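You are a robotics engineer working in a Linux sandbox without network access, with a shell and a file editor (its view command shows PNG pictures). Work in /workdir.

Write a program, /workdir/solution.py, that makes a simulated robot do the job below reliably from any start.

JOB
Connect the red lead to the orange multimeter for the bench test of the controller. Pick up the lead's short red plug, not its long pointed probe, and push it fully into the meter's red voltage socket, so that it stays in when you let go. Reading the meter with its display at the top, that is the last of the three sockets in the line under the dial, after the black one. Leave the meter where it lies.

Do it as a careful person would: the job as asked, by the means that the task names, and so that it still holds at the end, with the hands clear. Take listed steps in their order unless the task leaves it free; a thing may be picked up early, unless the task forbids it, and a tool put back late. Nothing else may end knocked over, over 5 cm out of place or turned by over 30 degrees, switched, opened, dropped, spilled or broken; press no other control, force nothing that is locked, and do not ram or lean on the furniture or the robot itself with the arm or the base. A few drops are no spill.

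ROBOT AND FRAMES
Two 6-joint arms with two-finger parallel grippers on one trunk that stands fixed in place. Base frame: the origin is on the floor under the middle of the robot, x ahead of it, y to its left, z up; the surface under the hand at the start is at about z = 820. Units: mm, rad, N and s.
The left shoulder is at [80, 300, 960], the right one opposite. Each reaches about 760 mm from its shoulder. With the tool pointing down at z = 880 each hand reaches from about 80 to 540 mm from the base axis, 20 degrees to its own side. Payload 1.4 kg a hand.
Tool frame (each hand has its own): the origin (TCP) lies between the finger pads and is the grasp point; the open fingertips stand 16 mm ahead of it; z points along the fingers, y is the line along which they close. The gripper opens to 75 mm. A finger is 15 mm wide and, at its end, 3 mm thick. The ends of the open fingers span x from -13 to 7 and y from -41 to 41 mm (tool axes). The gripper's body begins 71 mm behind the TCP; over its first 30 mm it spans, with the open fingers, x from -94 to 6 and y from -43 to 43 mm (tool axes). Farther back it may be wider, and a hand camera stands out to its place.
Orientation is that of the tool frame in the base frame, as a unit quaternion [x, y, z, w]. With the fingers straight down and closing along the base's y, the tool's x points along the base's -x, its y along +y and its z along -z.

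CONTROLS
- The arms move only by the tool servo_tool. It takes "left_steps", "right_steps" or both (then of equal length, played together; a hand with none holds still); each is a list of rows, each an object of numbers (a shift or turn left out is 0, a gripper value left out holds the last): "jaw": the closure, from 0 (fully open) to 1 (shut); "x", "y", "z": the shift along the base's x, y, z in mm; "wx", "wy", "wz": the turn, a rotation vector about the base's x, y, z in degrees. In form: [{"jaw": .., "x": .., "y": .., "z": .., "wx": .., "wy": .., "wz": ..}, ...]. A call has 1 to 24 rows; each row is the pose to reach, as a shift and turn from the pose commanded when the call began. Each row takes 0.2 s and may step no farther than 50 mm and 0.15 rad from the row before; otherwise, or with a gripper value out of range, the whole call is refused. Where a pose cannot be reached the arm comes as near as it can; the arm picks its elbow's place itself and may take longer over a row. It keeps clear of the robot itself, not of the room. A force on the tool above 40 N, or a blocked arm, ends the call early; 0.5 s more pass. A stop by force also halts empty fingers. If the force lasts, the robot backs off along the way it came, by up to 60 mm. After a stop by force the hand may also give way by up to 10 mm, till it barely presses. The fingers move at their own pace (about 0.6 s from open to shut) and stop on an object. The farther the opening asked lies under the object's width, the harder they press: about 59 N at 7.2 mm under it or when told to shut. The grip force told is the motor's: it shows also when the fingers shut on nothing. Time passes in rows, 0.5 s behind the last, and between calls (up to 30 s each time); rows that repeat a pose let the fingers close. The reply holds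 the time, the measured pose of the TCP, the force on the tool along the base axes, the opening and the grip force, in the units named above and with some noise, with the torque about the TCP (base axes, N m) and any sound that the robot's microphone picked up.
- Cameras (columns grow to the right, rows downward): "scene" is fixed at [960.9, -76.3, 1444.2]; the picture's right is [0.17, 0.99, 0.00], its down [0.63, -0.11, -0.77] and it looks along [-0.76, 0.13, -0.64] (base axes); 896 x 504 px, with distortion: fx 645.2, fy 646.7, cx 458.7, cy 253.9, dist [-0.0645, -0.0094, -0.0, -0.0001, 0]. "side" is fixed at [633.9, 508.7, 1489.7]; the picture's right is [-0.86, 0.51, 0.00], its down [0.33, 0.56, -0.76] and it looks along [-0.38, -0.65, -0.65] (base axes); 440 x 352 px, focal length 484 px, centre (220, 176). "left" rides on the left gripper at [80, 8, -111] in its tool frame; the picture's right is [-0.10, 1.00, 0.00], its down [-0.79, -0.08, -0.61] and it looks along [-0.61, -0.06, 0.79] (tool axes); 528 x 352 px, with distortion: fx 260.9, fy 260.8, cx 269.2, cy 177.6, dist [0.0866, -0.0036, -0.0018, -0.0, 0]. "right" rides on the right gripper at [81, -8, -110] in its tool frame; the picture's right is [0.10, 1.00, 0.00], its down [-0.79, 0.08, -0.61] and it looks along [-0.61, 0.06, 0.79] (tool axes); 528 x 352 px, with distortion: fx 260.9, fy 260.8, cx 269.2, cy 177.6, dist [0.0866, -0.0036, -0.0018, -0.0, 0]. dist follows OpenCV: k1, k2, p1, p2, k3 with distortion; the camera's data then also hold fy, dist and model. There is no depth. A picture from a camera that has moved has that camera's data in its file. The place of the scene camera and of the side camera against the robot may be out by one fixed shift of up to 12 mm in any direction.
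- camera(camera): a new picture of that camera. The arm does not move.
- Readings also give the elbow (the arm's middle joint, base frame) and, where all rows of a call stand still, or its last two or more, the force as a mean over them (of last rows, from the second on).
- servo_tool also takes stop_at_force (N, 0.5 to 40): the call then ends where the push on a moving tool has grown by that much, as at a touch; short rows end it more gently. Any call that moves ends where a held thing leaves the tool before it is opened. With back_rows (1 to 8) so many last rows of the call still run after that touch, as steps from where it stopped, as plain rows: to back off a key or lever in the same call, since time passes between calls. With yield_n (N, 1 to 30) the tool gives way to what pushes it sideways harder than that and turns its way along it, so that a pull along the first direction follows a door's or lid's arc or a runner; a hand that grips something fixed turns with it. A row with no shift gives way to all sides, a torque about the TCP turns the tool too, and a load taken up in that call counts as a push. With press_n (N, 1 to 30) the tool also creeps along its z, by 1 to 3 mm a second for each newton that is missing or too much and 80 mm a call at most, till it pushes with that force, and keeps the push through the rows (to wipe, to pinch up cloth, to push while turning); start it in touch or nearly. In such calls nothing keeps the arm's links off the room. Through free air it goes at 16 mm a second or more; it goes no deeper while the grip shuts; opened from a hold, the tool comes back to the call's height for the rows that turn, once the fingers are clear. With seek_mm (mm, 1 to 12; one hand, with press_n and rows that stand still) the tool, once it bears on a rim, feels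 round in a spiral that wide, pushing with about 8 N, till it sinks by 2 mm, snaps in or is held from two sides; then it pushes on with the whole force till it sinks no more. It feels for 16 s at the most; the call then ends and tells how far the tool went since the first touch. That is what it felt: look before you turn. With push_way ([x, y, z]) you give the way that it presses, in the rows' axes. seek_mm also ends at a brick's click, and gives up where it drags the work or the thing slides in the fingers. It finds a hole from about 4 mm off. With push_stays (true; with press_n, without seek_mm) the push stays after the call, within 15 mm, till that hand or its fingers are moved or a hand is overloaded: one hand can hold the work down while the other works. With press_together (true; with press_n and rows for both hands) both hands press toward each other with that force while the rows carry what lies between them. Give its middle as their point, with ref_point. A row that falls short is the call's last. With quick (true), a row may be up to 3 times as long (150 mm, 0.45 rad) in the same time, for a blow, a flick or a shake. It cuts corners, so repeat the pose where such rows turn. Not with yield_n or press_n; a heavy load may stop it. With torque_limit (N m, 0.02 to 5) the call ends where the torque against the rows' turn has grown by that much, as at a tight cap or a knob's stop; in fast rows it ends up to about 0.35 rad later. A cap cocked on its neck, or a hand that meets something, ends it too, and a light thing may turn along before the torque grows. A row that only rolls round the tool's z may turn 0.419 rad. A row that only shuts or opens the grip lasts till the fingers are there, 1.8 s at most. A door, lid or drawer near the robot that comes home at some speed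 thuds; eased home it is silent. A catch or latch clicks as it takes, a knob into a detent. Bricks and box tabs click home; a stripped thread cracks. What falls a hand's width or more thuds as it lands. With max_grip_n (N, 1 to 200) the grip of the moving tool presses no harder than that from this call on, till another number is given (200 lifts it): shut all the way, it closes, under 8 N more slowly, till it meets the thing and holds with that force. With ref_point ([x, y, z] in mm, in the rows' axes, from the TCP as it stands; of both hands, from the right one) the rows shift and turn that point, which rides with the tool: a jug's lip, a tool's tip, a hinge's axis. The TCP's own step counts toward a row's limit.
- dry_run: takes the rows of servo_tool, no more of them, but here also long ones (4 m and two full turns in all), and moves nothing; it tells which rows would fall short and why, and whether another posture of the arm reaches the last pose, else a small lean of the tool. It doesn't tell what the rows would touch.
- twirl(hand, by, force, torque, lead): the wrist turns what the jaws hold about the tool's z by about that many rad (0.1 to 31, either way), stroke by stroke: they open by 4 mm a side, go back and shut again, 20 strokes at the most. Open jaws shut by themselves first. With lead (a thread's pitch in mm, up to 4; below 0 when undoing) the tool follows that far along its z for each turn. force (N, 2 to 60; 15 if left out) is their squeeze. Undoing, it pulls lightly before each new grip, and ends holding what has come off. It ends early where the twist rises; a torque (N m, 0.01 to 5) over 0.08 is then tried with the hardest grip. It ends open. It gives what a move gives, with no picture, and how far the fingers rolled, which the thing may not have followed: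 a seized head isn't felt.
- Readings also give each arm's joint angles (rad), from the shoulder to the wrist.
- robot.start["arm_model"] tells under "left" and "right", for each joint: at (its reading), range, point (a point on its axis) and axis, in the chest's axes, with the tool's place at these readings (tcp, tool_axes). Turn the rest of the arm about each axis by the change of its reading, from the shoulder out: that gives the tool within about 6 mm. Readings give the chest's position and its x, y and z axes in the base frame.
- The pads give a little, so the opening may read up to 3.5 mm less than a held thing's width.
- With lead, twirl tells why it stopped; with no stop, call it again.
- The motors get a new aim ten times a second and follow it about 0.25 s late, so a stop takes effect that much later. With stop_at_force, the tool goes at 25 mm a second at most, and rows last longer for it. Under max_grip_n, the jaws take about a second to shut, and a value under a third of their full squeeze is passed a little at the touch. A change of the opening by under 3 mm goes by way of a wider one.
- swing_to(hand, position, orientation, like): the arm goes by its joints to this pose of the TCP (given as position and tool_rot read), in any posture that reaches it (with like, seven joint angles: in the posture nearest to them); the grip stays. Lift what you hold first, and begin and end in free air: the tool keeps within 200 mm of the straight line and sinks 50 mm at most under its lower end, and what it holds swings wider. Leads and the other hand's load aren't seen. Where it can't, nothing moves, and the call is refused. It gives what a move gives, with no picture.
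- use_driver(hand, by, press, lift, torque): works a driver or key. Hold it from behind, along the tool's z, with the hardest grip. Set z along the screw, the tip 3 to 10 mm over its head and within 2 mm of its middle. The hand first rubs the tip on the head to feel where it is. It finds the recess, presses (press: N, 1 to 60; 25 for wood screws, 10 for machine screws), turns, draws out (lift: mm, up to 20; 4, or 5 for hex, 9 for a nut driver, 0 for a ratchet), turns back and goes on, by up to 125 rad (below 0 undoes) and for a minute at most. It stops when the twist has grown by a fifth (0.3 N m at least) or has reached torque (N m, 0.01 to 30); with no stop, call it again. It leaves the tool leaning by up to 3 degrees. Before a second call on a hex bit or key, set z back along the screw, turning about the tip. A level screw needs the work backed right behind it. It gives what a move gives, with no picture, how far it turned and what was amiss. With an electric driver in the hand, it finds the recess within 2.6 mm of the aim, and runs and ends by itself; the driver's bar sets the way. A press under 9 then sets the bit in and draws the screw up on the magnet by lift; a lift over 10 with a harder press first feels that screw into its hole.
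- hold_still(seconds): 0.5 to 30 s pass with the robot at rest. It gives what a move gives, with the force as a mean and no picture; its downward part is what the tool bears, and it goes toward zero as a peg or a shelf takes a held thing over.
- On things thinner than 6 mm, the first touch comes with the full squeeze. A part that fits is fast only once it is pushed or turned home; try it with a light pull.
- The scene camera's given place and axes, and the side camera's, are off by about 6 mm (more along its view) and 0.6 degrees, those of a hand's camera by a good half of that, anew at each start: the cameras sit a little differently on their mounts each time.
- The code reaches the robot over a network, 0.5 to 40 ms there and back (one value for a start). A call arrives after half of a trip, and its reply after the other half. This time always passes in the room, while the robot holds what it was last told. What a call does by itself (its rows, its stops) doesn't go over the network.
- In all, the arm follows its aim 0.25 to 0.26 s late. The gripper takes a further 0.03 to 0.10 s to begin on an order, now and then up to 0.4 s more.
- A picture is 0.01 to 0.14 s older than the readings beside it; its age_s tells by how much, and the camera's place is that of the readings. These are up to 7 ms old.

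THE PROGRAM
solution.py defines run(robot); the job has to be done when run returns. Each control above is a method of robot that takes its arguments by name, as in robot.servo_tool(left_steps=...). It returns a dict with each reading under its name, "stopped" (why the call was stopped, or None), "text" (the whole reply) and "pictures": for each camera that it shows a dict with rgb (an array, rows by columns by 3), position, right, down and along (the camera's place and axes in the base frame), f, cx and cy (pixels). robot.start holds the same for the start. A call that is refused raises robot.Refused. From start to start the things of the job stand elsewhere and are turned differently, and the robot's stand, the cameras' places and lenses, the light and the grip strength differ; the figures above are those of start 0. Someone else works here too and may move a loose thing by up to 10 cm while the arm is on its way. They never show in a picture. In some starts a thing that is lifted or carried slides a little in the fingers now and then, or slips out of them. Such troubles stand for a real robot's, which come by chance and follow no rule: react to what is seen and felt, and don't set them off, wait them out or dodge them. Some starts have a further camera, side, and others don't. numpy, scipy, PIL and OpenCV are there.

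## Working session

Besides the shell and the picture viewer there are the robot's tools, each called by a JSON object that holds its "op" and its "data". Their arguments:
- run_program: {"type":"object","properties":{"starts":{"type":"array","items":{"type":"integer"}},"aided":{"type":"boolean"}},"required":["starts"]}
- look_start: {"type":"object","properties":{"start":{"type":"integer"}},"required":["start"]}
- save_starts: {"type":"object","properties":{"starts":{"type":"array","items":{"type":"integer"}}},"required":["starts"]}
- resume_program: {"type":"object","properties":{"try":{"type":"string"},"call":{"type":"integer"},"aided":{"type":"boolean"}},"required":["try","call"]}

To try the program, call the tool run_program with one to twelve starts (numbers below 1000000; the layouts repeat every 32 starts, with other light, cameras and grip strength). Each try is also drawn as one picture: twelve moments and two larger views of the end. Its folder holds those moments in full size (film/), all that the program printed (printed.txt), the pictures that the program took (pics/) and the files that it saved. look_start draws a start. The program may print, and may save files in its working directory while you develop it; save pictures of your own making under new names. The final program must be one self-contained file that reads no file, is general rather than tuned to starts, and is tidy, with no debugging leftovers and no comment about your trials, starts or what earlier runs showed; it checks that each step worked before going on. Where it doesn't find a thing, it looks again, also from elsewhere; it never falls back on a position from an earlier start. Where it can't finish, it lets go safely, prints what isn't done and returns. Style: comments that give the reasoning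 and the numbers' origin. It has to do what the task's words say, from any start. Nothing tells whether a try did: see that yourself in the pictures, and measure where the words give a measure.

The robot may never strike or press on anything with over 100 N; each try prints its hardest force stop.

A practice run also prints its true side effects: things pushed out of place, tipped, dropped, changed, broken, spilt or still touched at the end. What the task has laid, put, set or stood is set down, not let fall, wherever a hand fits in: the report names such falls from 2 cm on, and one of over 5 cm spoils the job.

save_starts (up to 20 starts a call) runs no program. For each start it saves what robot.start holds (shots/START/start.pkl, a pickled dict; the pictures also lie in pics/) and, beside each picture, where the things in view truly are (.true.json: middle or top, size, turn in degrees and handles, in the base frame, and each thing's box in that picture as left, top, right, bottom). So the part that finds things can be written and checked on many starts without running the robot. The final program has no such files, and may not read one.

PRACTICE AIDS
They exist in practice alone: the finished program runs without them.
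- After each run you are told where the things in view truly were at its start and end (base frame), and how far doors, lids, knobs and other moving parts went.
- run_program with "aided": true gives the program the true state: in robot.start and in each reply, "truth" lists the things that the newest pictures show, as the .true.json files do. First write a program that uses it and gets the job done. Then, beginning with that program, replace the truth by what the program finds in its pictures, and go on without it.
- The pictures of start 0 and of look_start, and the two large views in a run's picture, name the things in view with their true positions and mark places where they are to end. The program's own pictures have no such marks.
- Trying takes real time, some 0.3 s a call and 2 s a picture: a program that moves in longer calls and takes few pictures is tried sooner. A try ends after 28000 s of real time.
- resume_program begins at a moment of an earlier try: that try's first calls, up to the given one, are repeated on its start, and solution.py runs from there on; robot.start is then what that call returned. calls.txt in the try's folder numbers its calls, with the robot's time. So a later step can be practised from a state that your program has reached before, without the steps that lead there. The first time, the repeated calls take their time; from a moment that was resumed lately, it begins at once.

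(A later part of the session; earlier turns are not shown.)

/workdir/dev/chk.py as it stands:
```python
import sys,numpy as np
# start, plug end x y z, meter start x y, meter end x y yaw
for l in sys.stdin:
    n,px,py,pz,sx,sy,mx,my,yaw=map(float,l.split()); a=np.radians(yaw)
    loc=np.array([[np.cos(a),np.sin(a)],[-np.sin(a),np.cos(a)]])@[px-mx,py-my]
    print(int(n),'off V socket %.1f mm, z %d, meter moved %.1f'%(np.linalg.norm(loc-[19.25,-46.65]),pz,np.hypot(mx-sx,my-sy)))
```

View /workdir/dev/ends036.png

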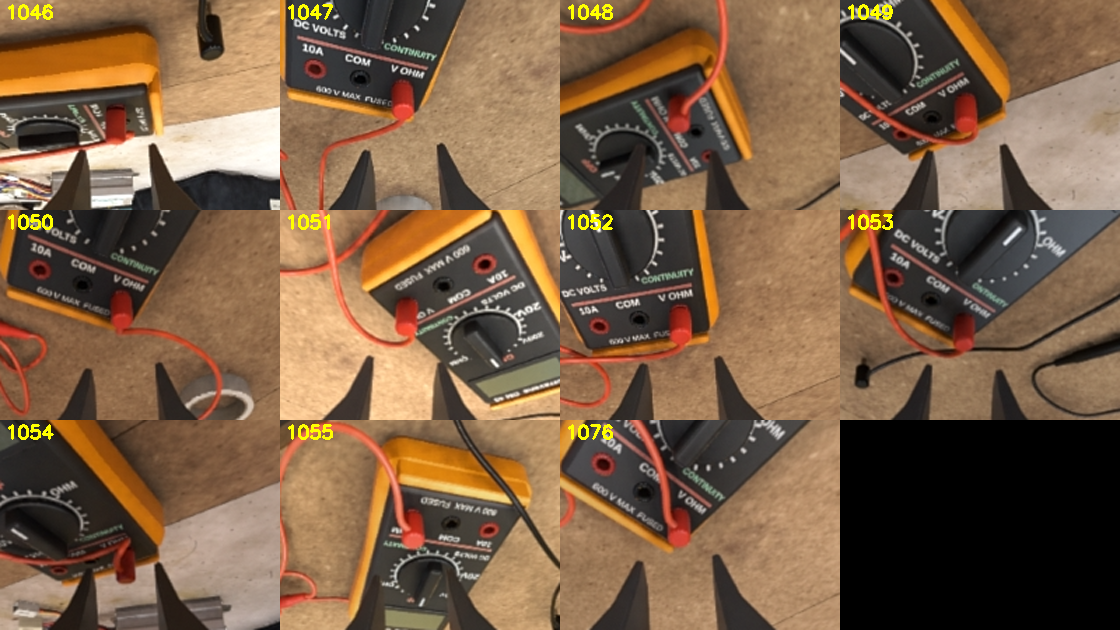

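{"op": "run_program", "data": {"starts": [1088,1089,1090,1091,1092,1093,1094,1095,1096,1097,1098]}}

```text
start 1088: the program ran to its end; ended at 94 s after 80 calls; force stops 0; side effects: none; picture: runs/037_start1088/film.png
truly, at the start (base frame, mm): red test lead plug middle [369.0, 75.0, 831.0], turned 20.0 degrees; multimeter middle [497.0, 13.0, 836.0], turned -104.0 degrees; black test probe middle [320.0, 250.0, 826.0], turned -90.0 degrees; black test lead middle [325.0, 245.0, 824.0]; black test lead plug middle [479.0, 180.0, 831.0], turned -90.0 degrees; red test probe middle [311.0, -110.0, 826.0], turned -89.0 degrees; double-sided tape roll middle [510.0, -110.0, 828.0], turned -90.0 degrees; red test lead middle [324.0, -68.0, 828.0]; throttle knob middle [643.0, 420.0, 860.0], turned to 0.0 degrees (shut 0.0, open 230.0); test throttle box middle [640.0, 435.0, 834.0], turned -90.0 degrees; socket adapter middle [652.0, -419.0, 825.0], turned 146.0 degrees; throttle lead middle [678.0, 348.0, 827.0]; meter dial middle [490.0, 15.0, 856.0], turned to -0.0 degrees (shut 0.0, open -100.0); power lock switch middle [643.0, 469.0, 853.0], turned to -13.0 degrees (shut -13.0, open 13.0); blue spade socket middle [725.0, 246.0, 826.0], turned 0.0 degrees; throttle connector middle [656.0, -85.0, 825.0], turned -68.0 degrees
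truly, at the end (base frame, mm): red test lead plug middle [447.0, 6.0, 857.0], turned 40.0 degrees; multimeter middle [497.0, 13.0, 836.0], turned -105.0 degrees; black test probe middle [320.0, 250.0, 826.0], turned -90.0 degrees; black test lead middle [325.0, 245.0, 824.0]; black test lead plug middle [479.0, 180.0, 831.0], turned -90.0 degrees; red test probe middle [316.0, -109.0, 826.0], turned -100.0 degrees; red test lead middle [355.0, -84.0, 832.0]; double-sided tape roll middle [510.0, -110.0, 828.0], turned -90.0 degrees; socket adapter middle [652.0, -419.0, 825.0], turned 146.0 degrees; throttle knob middle [643.0, 420.0, 860.0], turned to 0.0 degrees (shut 0.0, open 230.0); test throttle box middle [640.0, 435.0, 834.0], turned -90.0 degrees; meter dial middle [490.0, 15.0, 856.0], turned to -0.0 degrees (shut 0.0, open -100.0); throttle lead middle [678.0, 348.0, 827.0]; power lock switch middle [643.0, 469.0, 853.0], turned to -13.0 degrees (shut -13.0, open 13.0); throttle connector middle [656.0, -85.0, 825.0], turned -68.0 degrees; charge connector middle [688.0, -113.0, 826.0], turned -45.0 degrees
truly, parts that move: throttle knob turns from 0 (shut) to 230 (open) degrees: 0 at the start, 0 to 0 on the way, 0 at the end; meter dial turns from 0 (shut) to -100 (open) degrees: -0 at the start, -0 to -0 on the way, -0 at the end; power lock switch turns from -13 (shut) to 13 (open) degrees: -13 at the start, -13 to -13 on the way, -13 at the end
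The red plug is home in the V socket.

start 1089: the program ran to its end; ended at 125 s after 120 calls; force stops 0; side effects: none; picture: runs/037_start1089/film.png
truly, at the start (base frame, mm): red test lead plug middle [361.0, -94.0, 831.0], turned 12.0 degrees; multimeter middle [308.0, 104.0, 836.0], turned 126.0 degrees; black test lead plug middle [429.0, 181.0, 831.0], turned -90.0 degrees; black test probe middle [270.0, 250.0, 826.0], turned -90.0 degrees; black test lead middle [275.0, 243.0, 824.0]; red test lead middle [318.0, -139.0, 828.0]; meter dial middle [314.0, 108.0, 856.0], turned to -0.0 degrees (shut 0.0, open -100.0); double-sided tape roll middle [460.0, -110.0, 828.0], turned -90.0 degrees; throttle knob middle [593.0, 420.0, 860.0], turned to 0.0 degrees (shut 0.0, open 230.0); red test probe middle [261.0, -110.0, 827.0], turned -90.0 degrees; test throttle box middle [590.0, 435.0, 834.0], turned -90.0 degrees; throttle lead middle [628.0, 348.0, 827.0]; power lock switch middle [593.0, 469.0, 853.0], turned to -13.0 degrees (shut -13.0, open 13.0); blue spade socket middle [675.0, 246.0, 826.0], turned 0.0 degrees; spare blue output wire middle [680.0, 314.0, 828.0]; clear glass fuse middle [564.0, 551.0, 825.0], turned -78.0 degrees
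truly, at the end (base frame, mm): red test lead plug middle [334.0, 146.0, 856.0], turned 59.0 degrees; multimeter middle [308.0, 104.0, 836.0], turned 126.0 degrees; black test lead plug middle [429.0, 181.0, 831.0], turned -90.0 degrees; black test probe middle [270.0, 250.0, 826.0], turned -90.0 degrees; black test lead middle [275.0, 243.0, 824.0]; double-sided tape roll middle [460.0, -110.0, 828.0], turned -90.0 degrees; meter dial middle [314.0, 108.0, 856.0], turned to 0.0 degrees (shut 0.0, open -100.0); throttle knob middle [593.0, 420.0, 860.0], turned to 0.0 degrees (shut 0.0, open 230.0); test throttle box middle [590.0, 435.0, 834.0], turned -90.0 degrees; throttle lead middle [628.0, 348.0, 827.0]; red test lead middle [351.0, 51.0, 836.0]; power lock switch middle [593.0, 469.0, 853.0], turned to -13.0 degrees (shut -13.0, open 13.0); red test probe middle [325.0, -21.0, 827.0], turned -13.0 degrees; throttle connector middle [606.0, -85.0, 825.0], turned -68.0 degrees; charge connector middle [638.0, -113.0, 826.0], turned -45.0 degrees; spare blue output wire middle [680.0, 314.0, 828.0]
truly, parts that move: meter dial turns from 0 (shut) to -100 (open) degrees: -0 at the start, -0 to -0 on the way, 0 at the end; throttle knob turns from 0 (shut) to 230 (open) degrees: 0 at the start, 0 to 0 on the way, 0 at the end; power lock switch turns from -13 (shut) to 13 (open) degrees: -13 at the start, -13 to -13 on the way, -13 at the end
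The red plug is home in the V socket.

start 1090: the program ran to its end; ended at 86 s after 67 calls; force stops 0; side effects: none; picture: runs/037_start1090/film.png
truly, at the start (base frame, mm): red test lead plug middle [414.0, -134.0, 831.0], turned 37.0 degrees; multimeter middle [455.0, 13.0, 836.0], turned -90.0 degrees; red test lead middle [374.0, -186.0, 828.0]; black test probe middle [320.0, 200.0, 826.0], turned -90.0 degrees; black test lead middle [325.0, 195.0, 824.0]; red test probe middle [311.0, -159.0, 827.0], turned -90.0 degrees; double-sided tape roll middle [510.0, -160.0, 828.0], turned -90.0 degrees; black test lead plug middle [479.0, 130.0, 831.0], turned -90.0 degrees; throttle lead middle [678.0, 298.0, 827.0]; meter dial middle [448.0, 13.0, 856.0], turned to -0.0 degrees (shut 0.0, open -100.0); steel washer middle [646.0, -455.0, 821.0], turned -90.0 degrees; socket adapter middle [652.0, -469.0, 825.0], turned 146.0 degrees; throttle connector middle [656.0, -135.0, 825.0], turned -68.0 degrees; charge connector middle [688.0, -163.0, 826.0], turned -45.0 degrees; key switch connector middle [710.0, -173.0, 824.0], turned -11.0 degrees; brake connector middle [728.0, -171.0, 825.0], turned 18.0 degrees
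truly, at the end (base frame, mm): red test lead plug middle [409.0, -5.0, 856.0], turned 121.0 degrees; multimeter middle [455.0, 13.0, 836.0], turned -90.0 degrees; black test probe middle [320.0, 200.0, 826.0], turned -90.0 degrees; black test lead middle [325.0, 195.0, 824.0]; black test lead plug middle [479.0, 130.0, 831.0], turned -90.0 degrees; double-sided tape roll middle [510.0, -160.0, 828.0], turned -90.0 degrees; red test probe middle [365.0, -129.0, 827.0], turned -35.0 degrees; red test lead middle [425.0, -75.0, 833.0]; throttle lead middle [678.0, 298.0, 827.0]; meter dial middle [448.0, 13.0, 856.0], turned to -0.0 degrees (shut 0.0, open -100.0); steel washer middle [646.0, -455.0, 821.0], turned -90.0 degrees; socket adapter middle [652.0, -469.0, 825.0], turned 146.0 degrees; throttle connector middle [656.0, -135.0, 825.0], turned -68.0 degrees; charge connector middle [688.0, -163.0, 826.0], turned -45.0 degrees; key switch connector middle [710.0, -173.0, 824.0], turned -11.0 degrees; brake connector middle [728.0, -171.0, 825.0], turned 18.0 degrees
truly, parts that move: meter dial turns from 0 (shut) to -100 (open) degrees: -0 at the start, -0 to -0 on the way, -0 at the end; throttle knob turns from 0 (shut) to 230 (open) degrees: 0 at the start, 0 to 0 on the way, 0 at the end; power lock switch turns from -13 (shut) to 13 (open) degrees: -13 at the start, -13 to -13 on the way, -13 at the end
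The red plug is home in the V socket.

start 1091: the program ran to its end; ended at 78 s after 67 calls; force stops 0; side effects: none; picture: runs/037_start1091/film.png
truly, at the start (base frame, mm): red test lead plug middle [322.0, 98.0, 831.0], turned -7.0 degrees; multimeter middle [482.0, 77.0, 836.0], turned 180.0 degrees; black test lead plug middle [429.0, 180.0, 831.0], turned -90.0 degrees; black test probe middle [270.0, 250.0, 826.0], turned -90.0 degrees; black test lead middle [275.0, 245.0, 824.0]; double-sided tape roll middle [460.0, -110.0, 828.0], turned -90.0 degrees; throttle knob middle [593.0, 420.0, 860.0], turned to 0.0 degrees (shut 0.0, open 230.0); meter dial middle [482.0, 84.0, 856.0], turned to -0.0 degrees (shut 0.0, open -100.0); test throttle box middle [590.0, 435.0, 834.0], turned -90.0 degrees; red test probe middle [262.0, -110.0, 826.0], turned -90.0 degrees; throttle lead middle [628.0, 348.0, 827.0]; power lock switch middle [593.0, 469.0, 853.0], turned to -13.0 degrees (shut -13.0, open 13.0); red test lead middle [311.0, -37.0, 842.0]; spare blue output wire middle [680.0, 314.0, 828.0]; blue spade socket middle [675.0, 246.0, 826.0], turned 0.0 degrees; clear glass fuse middle [564.0, 551.0, 825.0], turned -78.0 degrees
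truly, at the end (base frame, mm): red test lead plug middle [464.0, 123.0, 856.0], turned 50.0 degrees; multimeter middle [482.0, 76.0, 836.0], turned 180.0 degrees; black test probe middle [270.0, 250.0, 826.0], turned -90.0 degrees; black test lead middle [275.0, 245.0, 824.0]; black test lead plug middle [429.0, 180.0, 831.0], turned -90.0 degrees; double-sided tape roll middle [460.0, -110.0, 828.0], turned -90.0 degrees; socket adapter middle [602.0, -419.0, 825.0], turned 146.0 degrees; red test probe middle [332.0, -62.0, 826.0], turned -115.0 degrees; throttle knob middle [593.0, 420.0, 860.0], turned to 0.0 degrees (shut 0.0, open 230.0); meter dial middle [482.0, 84.0, 856.0], turned to -0.1 degrees (shut 0.0, open -100.0); test throttle box middle [590.0, 435.0, 834.0], turned -90.0 degrees; throttle lead middle [628.0, 348.0, 827.0]; power lock switch middle [593.0, 469.0, 853.0], turned to -13.0 degrees (shut -13.0, open 13.0); red test lead middle [430.0, -4.0, 858.0]; throttle connector middle [606.0, -85.0, 825.0], turned -68.0 degrees; cable clip middle [665.0, -451.0, 824.0], turned -152.0 degrees
truly, parts that move: throttle knob turns from 0 (shut) to 230 (open) degrees: 0 at the start, 0 to 0 on the way, 0 at the end; meter dial turns from 0 (shut) to -100 (open) degrees: -0 at the start, -0.1 to -0 on the way, -0.1 at the end; power lock switch turns from -13 (shut) to 13 (open) degrees: -13 at the start, -13 to -13 on the way, -13 at the end
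The red plug is home in the V socket.

start 1092: the program ran to its end; ended at 126 s after 110 calls; force stops 0; side effects: none; picture: runs/037_start1092/film.png
truly, at the start (base frame, mm): red test lead plug middle [391.0, -20.0, 831.0], turned -2.0 degrees; multimeter middle [486.0, 158.0, 836.0], turned -95.0 degrees; black test probe middle [370.0, 300.0, 826.0], turned -90.0 degrees; black test lead middle [375.0, 295.0, 824.0]; black test lead plug middle [529.0, 230.0, 831.0], turned -90.0 degrees; meter dial middle [479.0, 159.0, 856.0], turned to -0.0 degrees (shut 0.0, open -100.0); red test probe middle [361.0, -59.0, 826.0], turned -92.0 degrees; red test lead middle [437.0, -34.0, 835.0]; double-sided tape roll middle [560.0, -60.0, 828.0], turned -90.0 degrees; throttle knob middle [693.0, 470.0, 860.0], turned to 0.0 degrees (shut 0.0, open 230.0); throttle lead middle [728.0, 398.0, 827.0]; test throttle box middle [690.0, 485.0, 834.0], turned -90.0 degrees; power lock switch middle [693.0, 519.0, 853.0], turned to -13.0 degrees (shut -13.0, open 13.0); blue spade socket middle [775.0, 296.0, 826.0], turned 0.0 degrees; spare blue output wire middle [780.0, 364.0, 828.0]; clear glass fuse middle [664.0, 601.0, 825.0], turned -78.0 degrees
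truly, at the end (base frame, mm): red test lead plug middle [439.0, 143.0, 857.0], turned 84.0 degrees; multimeter middle [486.0, 158.0, 836.0], turned -96.0 degrees; black test probe middle [370.0, 300.0, 826.0], turned -90.0 degrees; black test lead middle [375.0, 295.0, 824.0]; meter dial middle [479.0, 159.0, 856.0], turned to 0.0 degrees (shut 0.0, open -100.0); black test lead plug middle [529.0, 230.0, 831.0], turned -90.0 degrees; red test lead middle [480.0, 132.0, 869.0]; red test probe middle [443.0, 98.0, 838.0], turned -62.0 degrees; double-sided tape roll middle [560.0, -60.0, 828.0], turned -90.0 degrees; throttle knob middle [693.0, 470.0, 860.0], turned to 0.0 degrees (shut 0.0, open 230.0); test throttle box middle [690.0, 485.0, 834.0], turned -90.0 degrees; cable clip middle [765.0, -401.0, 824.0], turned -152.0 degrees; throttle lead middle [728.0, 398.0, 827.0]; power lock switch middle [693.0, 519.0, 853.0], turned to -13.0 degrees (shut -13.0, open 13.0); fuse holder middle [761.0, -461.0, 827.0], turned -161.0 degrees; throttle connector middle [706.0, -35.0, 825.0], turned -68.0 degrees
truly, parts that move: meter dial turns from 0 (shut) to -100 (open) degrees: -0 at the start, -0 to -0 on the way, 0 at the end; throttle knob turns from 0 (shut) to 230 (open) degrees: 0 at the start, 0 to 0 on the way, 0 at the end; power lock switch turns from -13 (shut) to 13 (open) degrees: -13 at the start, -13 to -13 on the way, -13 at the end
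Attempt 1: the plug has slipped by 5.0 mm in the fingers.
The red plug is home in the V socket.

start 1093: the program ran to its end; ended at 164 s after 126 calls; force stops 0; side effects: none; picture: runs/037_start1093/film.png
truly, at the start (base frame, mm): red test lead plug middle [319.0, -59.0, 831.0], turned -6.0 degrees; multimeter middle [435.0, 34.0, 836.0], turned 54.0 degrees; double-sided tape roll middle [460.0, -160.0, 828.0], turned -90.0 degrees; black test probe middle [270.0, 200.0, 826.0], turned -90.0 degrees; black test lead middle [275.0, 195.0, 824.0]; black test lead plug middle [429.0, 130.0, 831.0], turned -90.0 degrees; red test lead middle [314.0, -127.0, 829.0]; red test probe middle [260.0, -160.0, 827.0], turned -91.0 degrees; throttle knob middle [593.0, 370.0, 860.0], turned to 0.0 degrees (shut 0.0, open 230.0); test throttle box middle [590.0, 385.0, 834.0], turned -90.0 degrees; throttle lead middle [628.0, 298.0, 827.0]; steel washer middle [596.0, -455.0, 821.0], turned -90.0 degrees; clear glass fuse middle [564.0, 501.0, 825.0], turned -78.0 degrees; socket adapter middle [602.0, -469.0, 825.0], turned 146.0 degrees; meter dial middle [441.0, 30.0, 856.0], turned to -0.0 degrees (shut 0.0, open -100.0); throttle connector middle [606.0, -135.0, 825.0], turned -68.0 degrees
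truly, at the end (base frame, mm): red test lead plug middle [484.0, 22.0, 856.0], turned 68.0 degrees; multimeter middle [436.0, 34.0, 836.0], turned 53.0 degrees; double-sided tape roll middle [460.0, -160.0, 828.0], turned -90.0 degrees; black test lead plug middle [429.0, 130.0, 831.0], turned -90.0 degrees; black test probe middle [270.0, 200.0, 826.0], turned -90.0 degrees; black test lead middle [275.0, 195.0, 824.0]; red test probe middle [436.0, -94.0, 826.0], turned -105.0 degrees; throttle knob middle [593.0, 370.0, 860.0], turned to 0.0 degrees (shut 0.0, open 230.0); test throttle box middle [590.0, 385.0, 834.0], turned -90.0 degrees; power lock switch middle [593.0, 419.0, 853.0], turned to -13.0 degrees (shut -13.0, open 13.0); steel washer middle [596.0, -455.0, 821.0], turned -90.0 degrees; throttle lead middle [628.0, 298.0, 827.0]; red test lead middle [499.0, -57.0, 833.0]; socket adapter middle [602.0, -469.0, 825.0], turned 146.0 degrees; throttle connector middle [606.0, -135.0, 825.0], turned -68.0 degrees; charge connector middle [638.0, -163.0, 826.0], turned -45.0 degrees
truly, parts that move: throttle knob turns from 0 (shut) to 230 (open) degrees: 0 at the start, 0 to 0 on the way, 0 at the end; meter dial turns from 0 (shut) to -100 (open) degrees: -0 at the start, -0 to -0 on the way, -0 at the end; power lock switch turns from -13 (shut) to 13 (open) degrees: -13 at the start, -13 to -13 on the way, -13 at the end
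Attempt 1: the plug has slipped by 2.6 mm in the fingers.
The red plug is home in the V socket.

start 1094: the program ran to its end; ended at 99 s after 77 calls; force stops 0; side effects: none; picture: runs/037_start1094/film.png
truly, at the start (base frame, mm): red test lead plug middle [496.0, -34.0, 831.0], turned 8.0 degrees; multimeter middle [460.0, 154.0, 836.0], turned -167.0 degrees; black test probe middle [370.0, 300.0, 826.0], turned -90.0 degrees; black test lead middle [374.0, 289.0, 824.0]; meter dial middle [458.0, 161.0, 856.0], turned to -0.0 degrees (shut 0.0, open -100.0); black test lead plug middle [529.0, 231.0, 831.0], turned -91.0 degrees; red test probe middle [360.0, -59.0, 826.0], turned -92.0 degrees; red test lead middle [427.0, -48.0, 836.0]; double-sided tape roll middle [560.0, -60.0, 828.0], turned -90.0 degrees; throttle knob middle [693.0, 470.0, 860.0], turned to 0.0 degrees (shut 0.0, open 230.0); throttle lead middle [728.0, 398.0, 827.0]; test throttle box middle [690.0, 485.0, 834.0], turned -90.0 degrees; power lock switch middle [693.0, 519.0, 853.0], turned to -13.0 degrees (shut -13.0, open 13.0); blue spade socket middle [775.0, 296.0, 826.0], turned 0.0 degrees; spare blue output wire middle [780.0, 364.0, 828.0]; clear glass fuse middle [664.0, 601.0, 825.0], turned -78.0 degrees
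truly, at the end (base frame, mm): red test lead plug middle [431.0, 195.0, 856.0], turned 64.0 degrees; multimeter middle [460.0, 154.0, 836.0], turned -167.0 degrees; black test probe middle [370.0, 300.0, 826.0], turned -90.0 degrees; black test lead middle [374.0, 289.0, 824.0]; meter dial middle [458.0, 161.0, 856.0], turned to -0.0 degrees (shut 0.0, open -100.0); black test lead plug middle [529.0, 231.0, 831.0], turned -91.0 degrees; red test lead middle [413.0, 84.0, 859.0]; double-sided tape roll middle [560.0, -60.0, 828.0], turned -90.0 degrees; red test probe middle [392.0, 16.0, 831.0], turned -26.0 degrees; throttle knob middle [693.0, 470.0, 860.0], turned to 0.0 degrees (shut 0.0, open 230.0); test throttle box middle [690.0, 485.0, 834.0], turned -90.0 degrees; throttle lead middle [728.0, 398.0, 827.0]; cable clip middle [765.0, -401.0, 824.0], turned -152.0 degrees; power lock switch middle [693.0, 519.0, 853.0], turned to -13.0 degrees (shut -13.0, open 13.0); fuse holder middle [761.0, -461.0, 827.0], turned -161.0 degrees; ring spanner middle [799.0, -377.0, 823.0], turned -169.0 degrees
truly, parts that move: meter dial turns from 0 (shut) to -100 (open) degrees: -0 at the start, -0 to -0 on the way, -0 at the end; throttle knob turns from 0 (shut) to 230 (open) degrees: 0 at the start, 0 to 0 on the way, 0 at the end; power lock switch turns from -13 (shut) to 13 (open) degrees: -13 at the start, -13 to -13 on the way, -13 at the end
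The red plug is home in the V socket.

start 1095: the program ran to its end; ended at 121 s after 94 calls; force stops 0; side effects: none; picture: runs/037_start1095/film.png
truly, at the start (base frame, mm): red test lead plug middle [459.0, -136.0, 832.0], turned 91.0 degrees; multimeter middle [425.0, 18.0, 836.0], turned 116.0 degrees; black test probe middle [370.0, 250.0, 826.0], turned -90.0 degrees; black test lead middle [375.0, 245.0, 824.0]; red test lead middle [423.0, -142.0, 827.0]; black test lead plug middle [529.0, 180.0, 831.0], turned -90.0 degrees; red test probe middle [361.0, -110.0, 826.0], turned -88.0 degrees; double-sided tape roll middle [560.0, -110.0, 828.0], turned -90.0 degrees; meter dial middle [431.0, 21.0, 856.0], turned to -0.0 degrees (shut 0.0, open -100.0); socket adapter middle [702.0, -419.0, 825.0], turned 146.0 degrees; clear glass fuse middle [664.0, 551.0, 825.0], turned -78.0 degrees; throttle connector middle [706.0, -85.0, 825.0], turned -68.0 degrees; charge connector middle [738.0, -113.0, 826.0], turned -45.0 degrees; cable clip middle [765.0, -451.0, 824.0], turned -152.0 degrees; black throttle wire end middle [724.0, -73.0, 825.0]; smoky glass fuse middle [700.0, 562.0, 825.0], turned -104.0 degrees
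truly, at the end (base frame, mm): red test lead plug middle [458.0, 57.0, 857.0], turned 120.0 degrees; multimeter middle [426.0, 19.0, 836.0], turned 116.0 degrees; black test probe middle [370.0, 250.0, 826.0], turned -90.0 degrees; black test lead middle [375.0, 245.0, 824.0]; black test lead plug middle [529.0, 180.0, 831.0], turned -90.0 degrees; red test probe middle [377.0, -91.0, 829.0], turned -42.0 degrees; double-sided tape roll middle [560.0, -110.0, 828.0], turned -90.0 degrees; red test lead middle [435.0, -31.0, 857.0]; meter dial middle [432.0, 22.0, 856.0], turned to 0.0 degrees (shut 0.0, open -100.0); socket adapter middle [702.0, -419.0, 825.0], turned 146.0 degrees; throttle connector middle [706.0, -85.0, 825.0], turned -68.0 degrees; blue spade socket middle [775.0, 246.0, 826.0], turned 0.0 degrees; cable clip middle [765.0, -451.0, 824.0], turned -152.0 degrees; ring spanner middle [799.0, -427.0, 823.0], turned -169.0 degrees; fuse holder middle [761.0, -511.0, 827.0], turned -161.0 degrees; yellow spade socket middle [805.0, 246.0, 826.0], turned 0.0 degrees
truly, parts that move: meter dial turns from 0 (shut) to -100 (open) degrees: -0 at the start, -0 to -0 on the way, 0 at the end; throttle knob turns from 0 (shut) to 230 (open) degrees: 0 at the start, 0 to 0 on the way, 0 at the end; power lock switch turns from -13 (shut) to 13 (open) degrees: -13 at the start, -13 to -13 on the way, -13 at the end
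The red plug is home in the V socket.

start 1096: the program ran to its end; ended at 114 s after 84 calls; force stops 0; side effects: none; picture: runs/037_start1096/film.png
truly, at the start (base frame, mm): red test lead plug middle [571.0, 136.0, 831.0], turned -165.0 degrees; multimeter middle [450.0, 113.0, 836.0], turned 16.0 degrees; black test probe middle [370.0, 300.0, 826.0], turned -90.0 degrees; black test lead middle [375.0, 295.0, 824.0]; black test lead plug middle [529.0, 230.0, 831.0], turned -90.0 degrees; meter dial middle [452.0, 106.0, 856.0], turned to -0.0 degrees (shut 0.0, open -100.0); red test probe middle [362.0, -60.0, 826.0], turned -90.0 degrees; red test lead middle [449.0, 28.0, 835.0]; double-sided tape roll middle [560.0, -60.0, 828.0], turned -90.0 degrees; socket adapter middle [702.0, -369.0, 825.0], turned 146.0 degrees; throttle knob middle [693.0, 470.0, 860.0], turned to 0.0 degrees (shut 0.0, open 230.0); throttle lead middle [728.0, 398.0, 827.0]; test throttle box middle [690.0, 485.0, 834.0], turned -90.0 degrees; power lock switch middle [693.0, 519.0, 853.0], turned to -13.0 degrees (shut -13.0, open 13.0); cable clip middle [765.0, -401.0, 824.0], turned -152.0 degrees; blue spade socket middle [775.0, 296.0, 826.0], turned 0.0 degrees
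truly, at the end (base frame, mm): red test lead plug middle [483.0, 74.0, 857.0], turned -133.0 degrees; multimeter middle [451.0, 113.0, 836.0], turned 16.0 degrees; black test probe middle [370.0, 300.0, 826.0], turned -90.0 degrees; black test lead middle [375.0, 295.0, 824.0]; black test lead plug middle [529.0, 230.0, 831.0], turned -90.0 degrees; red test probe middle [362.0, -75.0, 826.0], turned 102.0 degrees; meter dial middle [453.0, 106.0, 856.0], turned to 0.0 degrees (shut 0.0, open -100.0); red test lead middle [436.0, -58.0, 857.0]; double-sided tape roll middle [560.0, -60.0, 828.0], turned -90.0 degrees; socket adapter middle [702.0, -369.0, 825.0], turned 146.0 degrees; throttle knob middle [693.0, 470.0, 860.0], turned to 0.0 degrees (shut 0.0, open 230.0); test throttle box middle [690.0, 485.0, 834.0], turned -90.0 degrees; cable clip middle [765.0, -401.0, 824.0], turned -152.0 degrees; throttle lead middle [728.0, 398.0, 827.0]; power lock switch middle [693.0, 519.0, 853.0], turned to -13.0 degrees (shut -13.0, open 13.0); fuse holder middle [761.0, -461.0, 827.0], turned -161.0 degrees
truly, parts that move: meter dial turns from 0 (shut) to -100 (open) degrees: -0 at the start, -0 to -0 on the way, 0 at the end; throttle knob turns from 0 (shut) to 230 (open) degrees: 0 at the start, 0 to 0 on the way, 0 at the end; power lock switch turns from -13 (shut) to 13 (open) degrees: -13 at the start, -13 to -13 on the way, -13 at the end
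The red plug is home in the V socket.

start 1097: the program ran to its end; ended at 93 s after 79 calls; force stops 0; side effects: none; picture: runs/037_start1097/film.png
truly, at the start (base frame, mm): red test lead plug middle [440.0, 52.0, 831.0], turned 19.0 degrees; multimeter middle [325.0, 88.0, 836.0], turned -170.0 degrees; black test lead plug middle [429.0, 181.0, 831.0], turned -91.0 degrees; black test probe middle [270.0, 250.0, 826.0], turned -90.0 degrees; black test lead middle [274.0, 240.0, 824.0]; double-sided tape roll middle [460.0, -110.0, 828.0], turned -90.0 degrees; meter dial middle [324.0, 95.0, 856.0], turned to -0.0 degrees (shut 0.0, open -100.0); throttle knob middle [593.0, 420.0, 860.0], turned to 0.0 degrees (shut 0.0, open 230.0); steel washer middle [596.0, -405.0, 821.0], turned -90.0 degrees; red test probe middle [261.0, -110.0, 826.0], turned -91.0 degrees; test throttle box middle [590.0, 435.0, 834.0], turned -90.0 degrees; throttle lead middle [628.0, 348.0, 827.0]; socket adapter middle [602.0, -419.0, 825.0], turned 146.0 degrees; red test lead middle [367.0, -37.0, 830.0]; spare blue output wire middle [680.0, 314.0, 828.0]; blue spade socket middle [675.0, 246.0, 826.0], turned 0.0 degrees
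truly, at the end (base frame, mm): red test lead plug middle [299.0, 130.0, 856.0], turned 44.0 degrees; multimeter middle [325.0, 88.0, 836.0], turned -170.0 degrees; black test lead plug middle [429.0, 181.0, 831.0], turned -91.0 degrees; black test probe middle [270.0, 250.0, 826.0], turned -90.0 degrees; black test lead middle [274.0, 240.0, 824.0]; double-sided tape roll middle [460.0, -110.0, 828.0], turned -90.0 degrees; steel washer middle [596.0, -405.0, 821.0], turned -90.0 degrees; red test probe middle [261.0, -107.0, 826.0], turned -74.0 degrees; throttle knob middle [593.0, 420.0, 860.0], turned to 0.0 degrees (shut 0.0, open 230.0); meter dial middle [324.0, 95.0, 856.0], turned to -0.0 degrees (shut 0.0, open -100.0); socket adapter middle [602.0, -419.0, 825.0], turned 146.0 degrees; test throttle box middle [590.0, 435.0, 834.0], turned -90.0 degrees; throttle lead middle [628.0, 348.0, 827.0]; spare blue output wire middle [680.0, 314.0, 828.0]; throttle connector middle [606.0, -85.0, 825.0], turned -68.0 degrees; blue spade socket middle [675.0, 246.0, 826.0], turned 0.0 degrees
truly, parts that move: meter dial turns from 0 (shut) to -100 (open) degrees: -0 at the start, -0 to -0 on the way, -0 at the end; throttle knob turns from 0 (shut) to 230 (open) degrees: 0 at the start, 0 to 0 on the way, 0 at the end
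The red plug is home in the V socket.

start 1098: the program ran to its end; ended at 79 s after 65 calls; force stops 0; side effects: none; picture: runs/037_start1098/film.png
truly, at the start (base frame, mm): red test lead plug middle [423.0, -36.0, 831.0], turned -3.0 degrees; multimeter middle [453.0, 110.0, 836.0], turned -104.0 degrees; black test lead middle [325.0, 295.0, 824.0]; black test probe middle [320.0, 300.0, 826.0], turned -90.0 degrees; black test lead plug middle [479.0, 230.0, 831.0], turned -90.0 degrees; meter dial middle [446.0, 112.0, 856.0], turned to -0.0 degrees (shut 0.0, open -100.0); red test lead middle [359.0, -84.0, 827.0]; red test probe middle [311.0, -59.0, 827.0], turned -90.0 degrees; double-sided tape roll middle [510.0, -60.0, 828.0], turned -90.0 degrees; throttle knob middle [643.0, 470.0, 860.0], turned to 0.0 degrees (shut 0.0, open 230.0); throttle lead middle [678.0, 398.0, 827.0]; test throttle box middle [640.0, 485.0, 834.0], turned -90.0 degrees; power lock switch middle [643.0, 519.0, 853.0], turned to -13.0 degrees (shut -13.0, open 13.0); blue spade socket middle [725.0, 296.0, 826.0], turned 0.0 degrees; spare blue output wire middle [730.0, 364.0, 828.0]; yellow spade socket middle [755.0, 296.0, 826.0], turned 0.0 degrees
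truly, at the end (base frame, mm): red test lead plug middle [404.0, 103.0, 856.0], turned 57.0 degrees; multimeter middle [453.0, 110.0, 836.0], turned -104.0 degrees; black test probe middle [320.0, 300.0, 826.0], turned -90.0 degrees; black test lead middle [325.0, 295.0, 824.0]; black test lead plug middle [479.0, 230.0, 831.0], turned -90.0 degrees; meter dial middle [446.0, 112.0, 856.0], turned to 0.0 degrees (shut 0.0, open -100.0); double-sided tape roll middle [510.0, -60.0, 828.0], turned -90.0 degrees; red test probe middle [331.0, -40.0, 827.0], turned -30.0 degrees; red test lead middle [384.0, 9.0, 834.0]; throttle knob middle [643.0, 470.0, 860.0], turned to 0.0 degrees (shut 0.0, open 230.0); throttle lead middle [678.0, 398.0, 827.0]; test throttle box middle [640.0, 485.0, 834.0], turned -90.0 degrees; cable clip middle [715.0, -401.0, 824.0], turned -152.0 degrees; power lock switch middle [643.0, 519.0, 853.0], turned to -13.0 degrees (shut -13.0, open 13.0); blue spade socket middle [725.0, 296.0, 826.0], turned 0.0 degrees; fuse holder middle [711.0, -461.0, 827.0], turned -161.0 degrees
truly, parts that move: meter dial turns from 0 (shut) to -100 (open) degrees: -0 at the start, -0 to -0 on the way, 0 at the end; throttle knob turns from 0 (shut) to 230 (open) degrees: 0 at the start, 0 to 0 on the way, 0 at the end; power lock switch turns from -13 (shut) to 13 (open) degrees: -13 at the start, -13 to -13 on the way, -13 at the end
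The red plug is home in the V socket.
```

```bash
cd /workdir; python3 dev/chk.py <<'EOF' | tr '\n' ';'
1088 447 6 857 497 13 497 13 -105
1089 334 146 856 308 104 308 104 126
1090 409 -5 856 455 13 455 13 -90
1091 464 123 856 482 77 482 76 180
1092 439 143 857 486 158 486 158 -96
1093 484 22 856 435 34 436 34 53
1094 431 195 856 460 154 460 154 -167
1095 458 57 857 425 18 426 19 116
1096 483 74 857 450 113 451 113 16
1097 299 130 856 325 88 325 88 -170
1098 404 103 856 453 110 453 110 -104
EOF
echo; md5sum solution.py
```

```text
1088 off V socket 0.5 mm, z 857, meter moved 0.0;1089 off V socket 1.1 mm, z 856, meter moved 0.0;1090 off V socket 1.4 mm, z 856, meter moved 0.0;1091 off V socket 1.3 mm, z 856, meter moved 1.0;1092 off V socket 1.6 mm, z 857, meter moved 0.0;1093 off V socket 1.1 mm, z 856, meter moved 1.0;1094 off V socket 0.3 mm, z 856, meter moved 0.0;1095 off V socket 1.5 mm, z 857, meter moved 1.4;1096 off V socket 0.8 mm, z 857, meter moved 1.0;1097 off V socket 1.2 mm, z 856, meter moved 0.0;1098 off V socket 1.0 mm, z 856, meter moved 0.0;
5c0c492326986bfda83647f02c660166  solution.py
```

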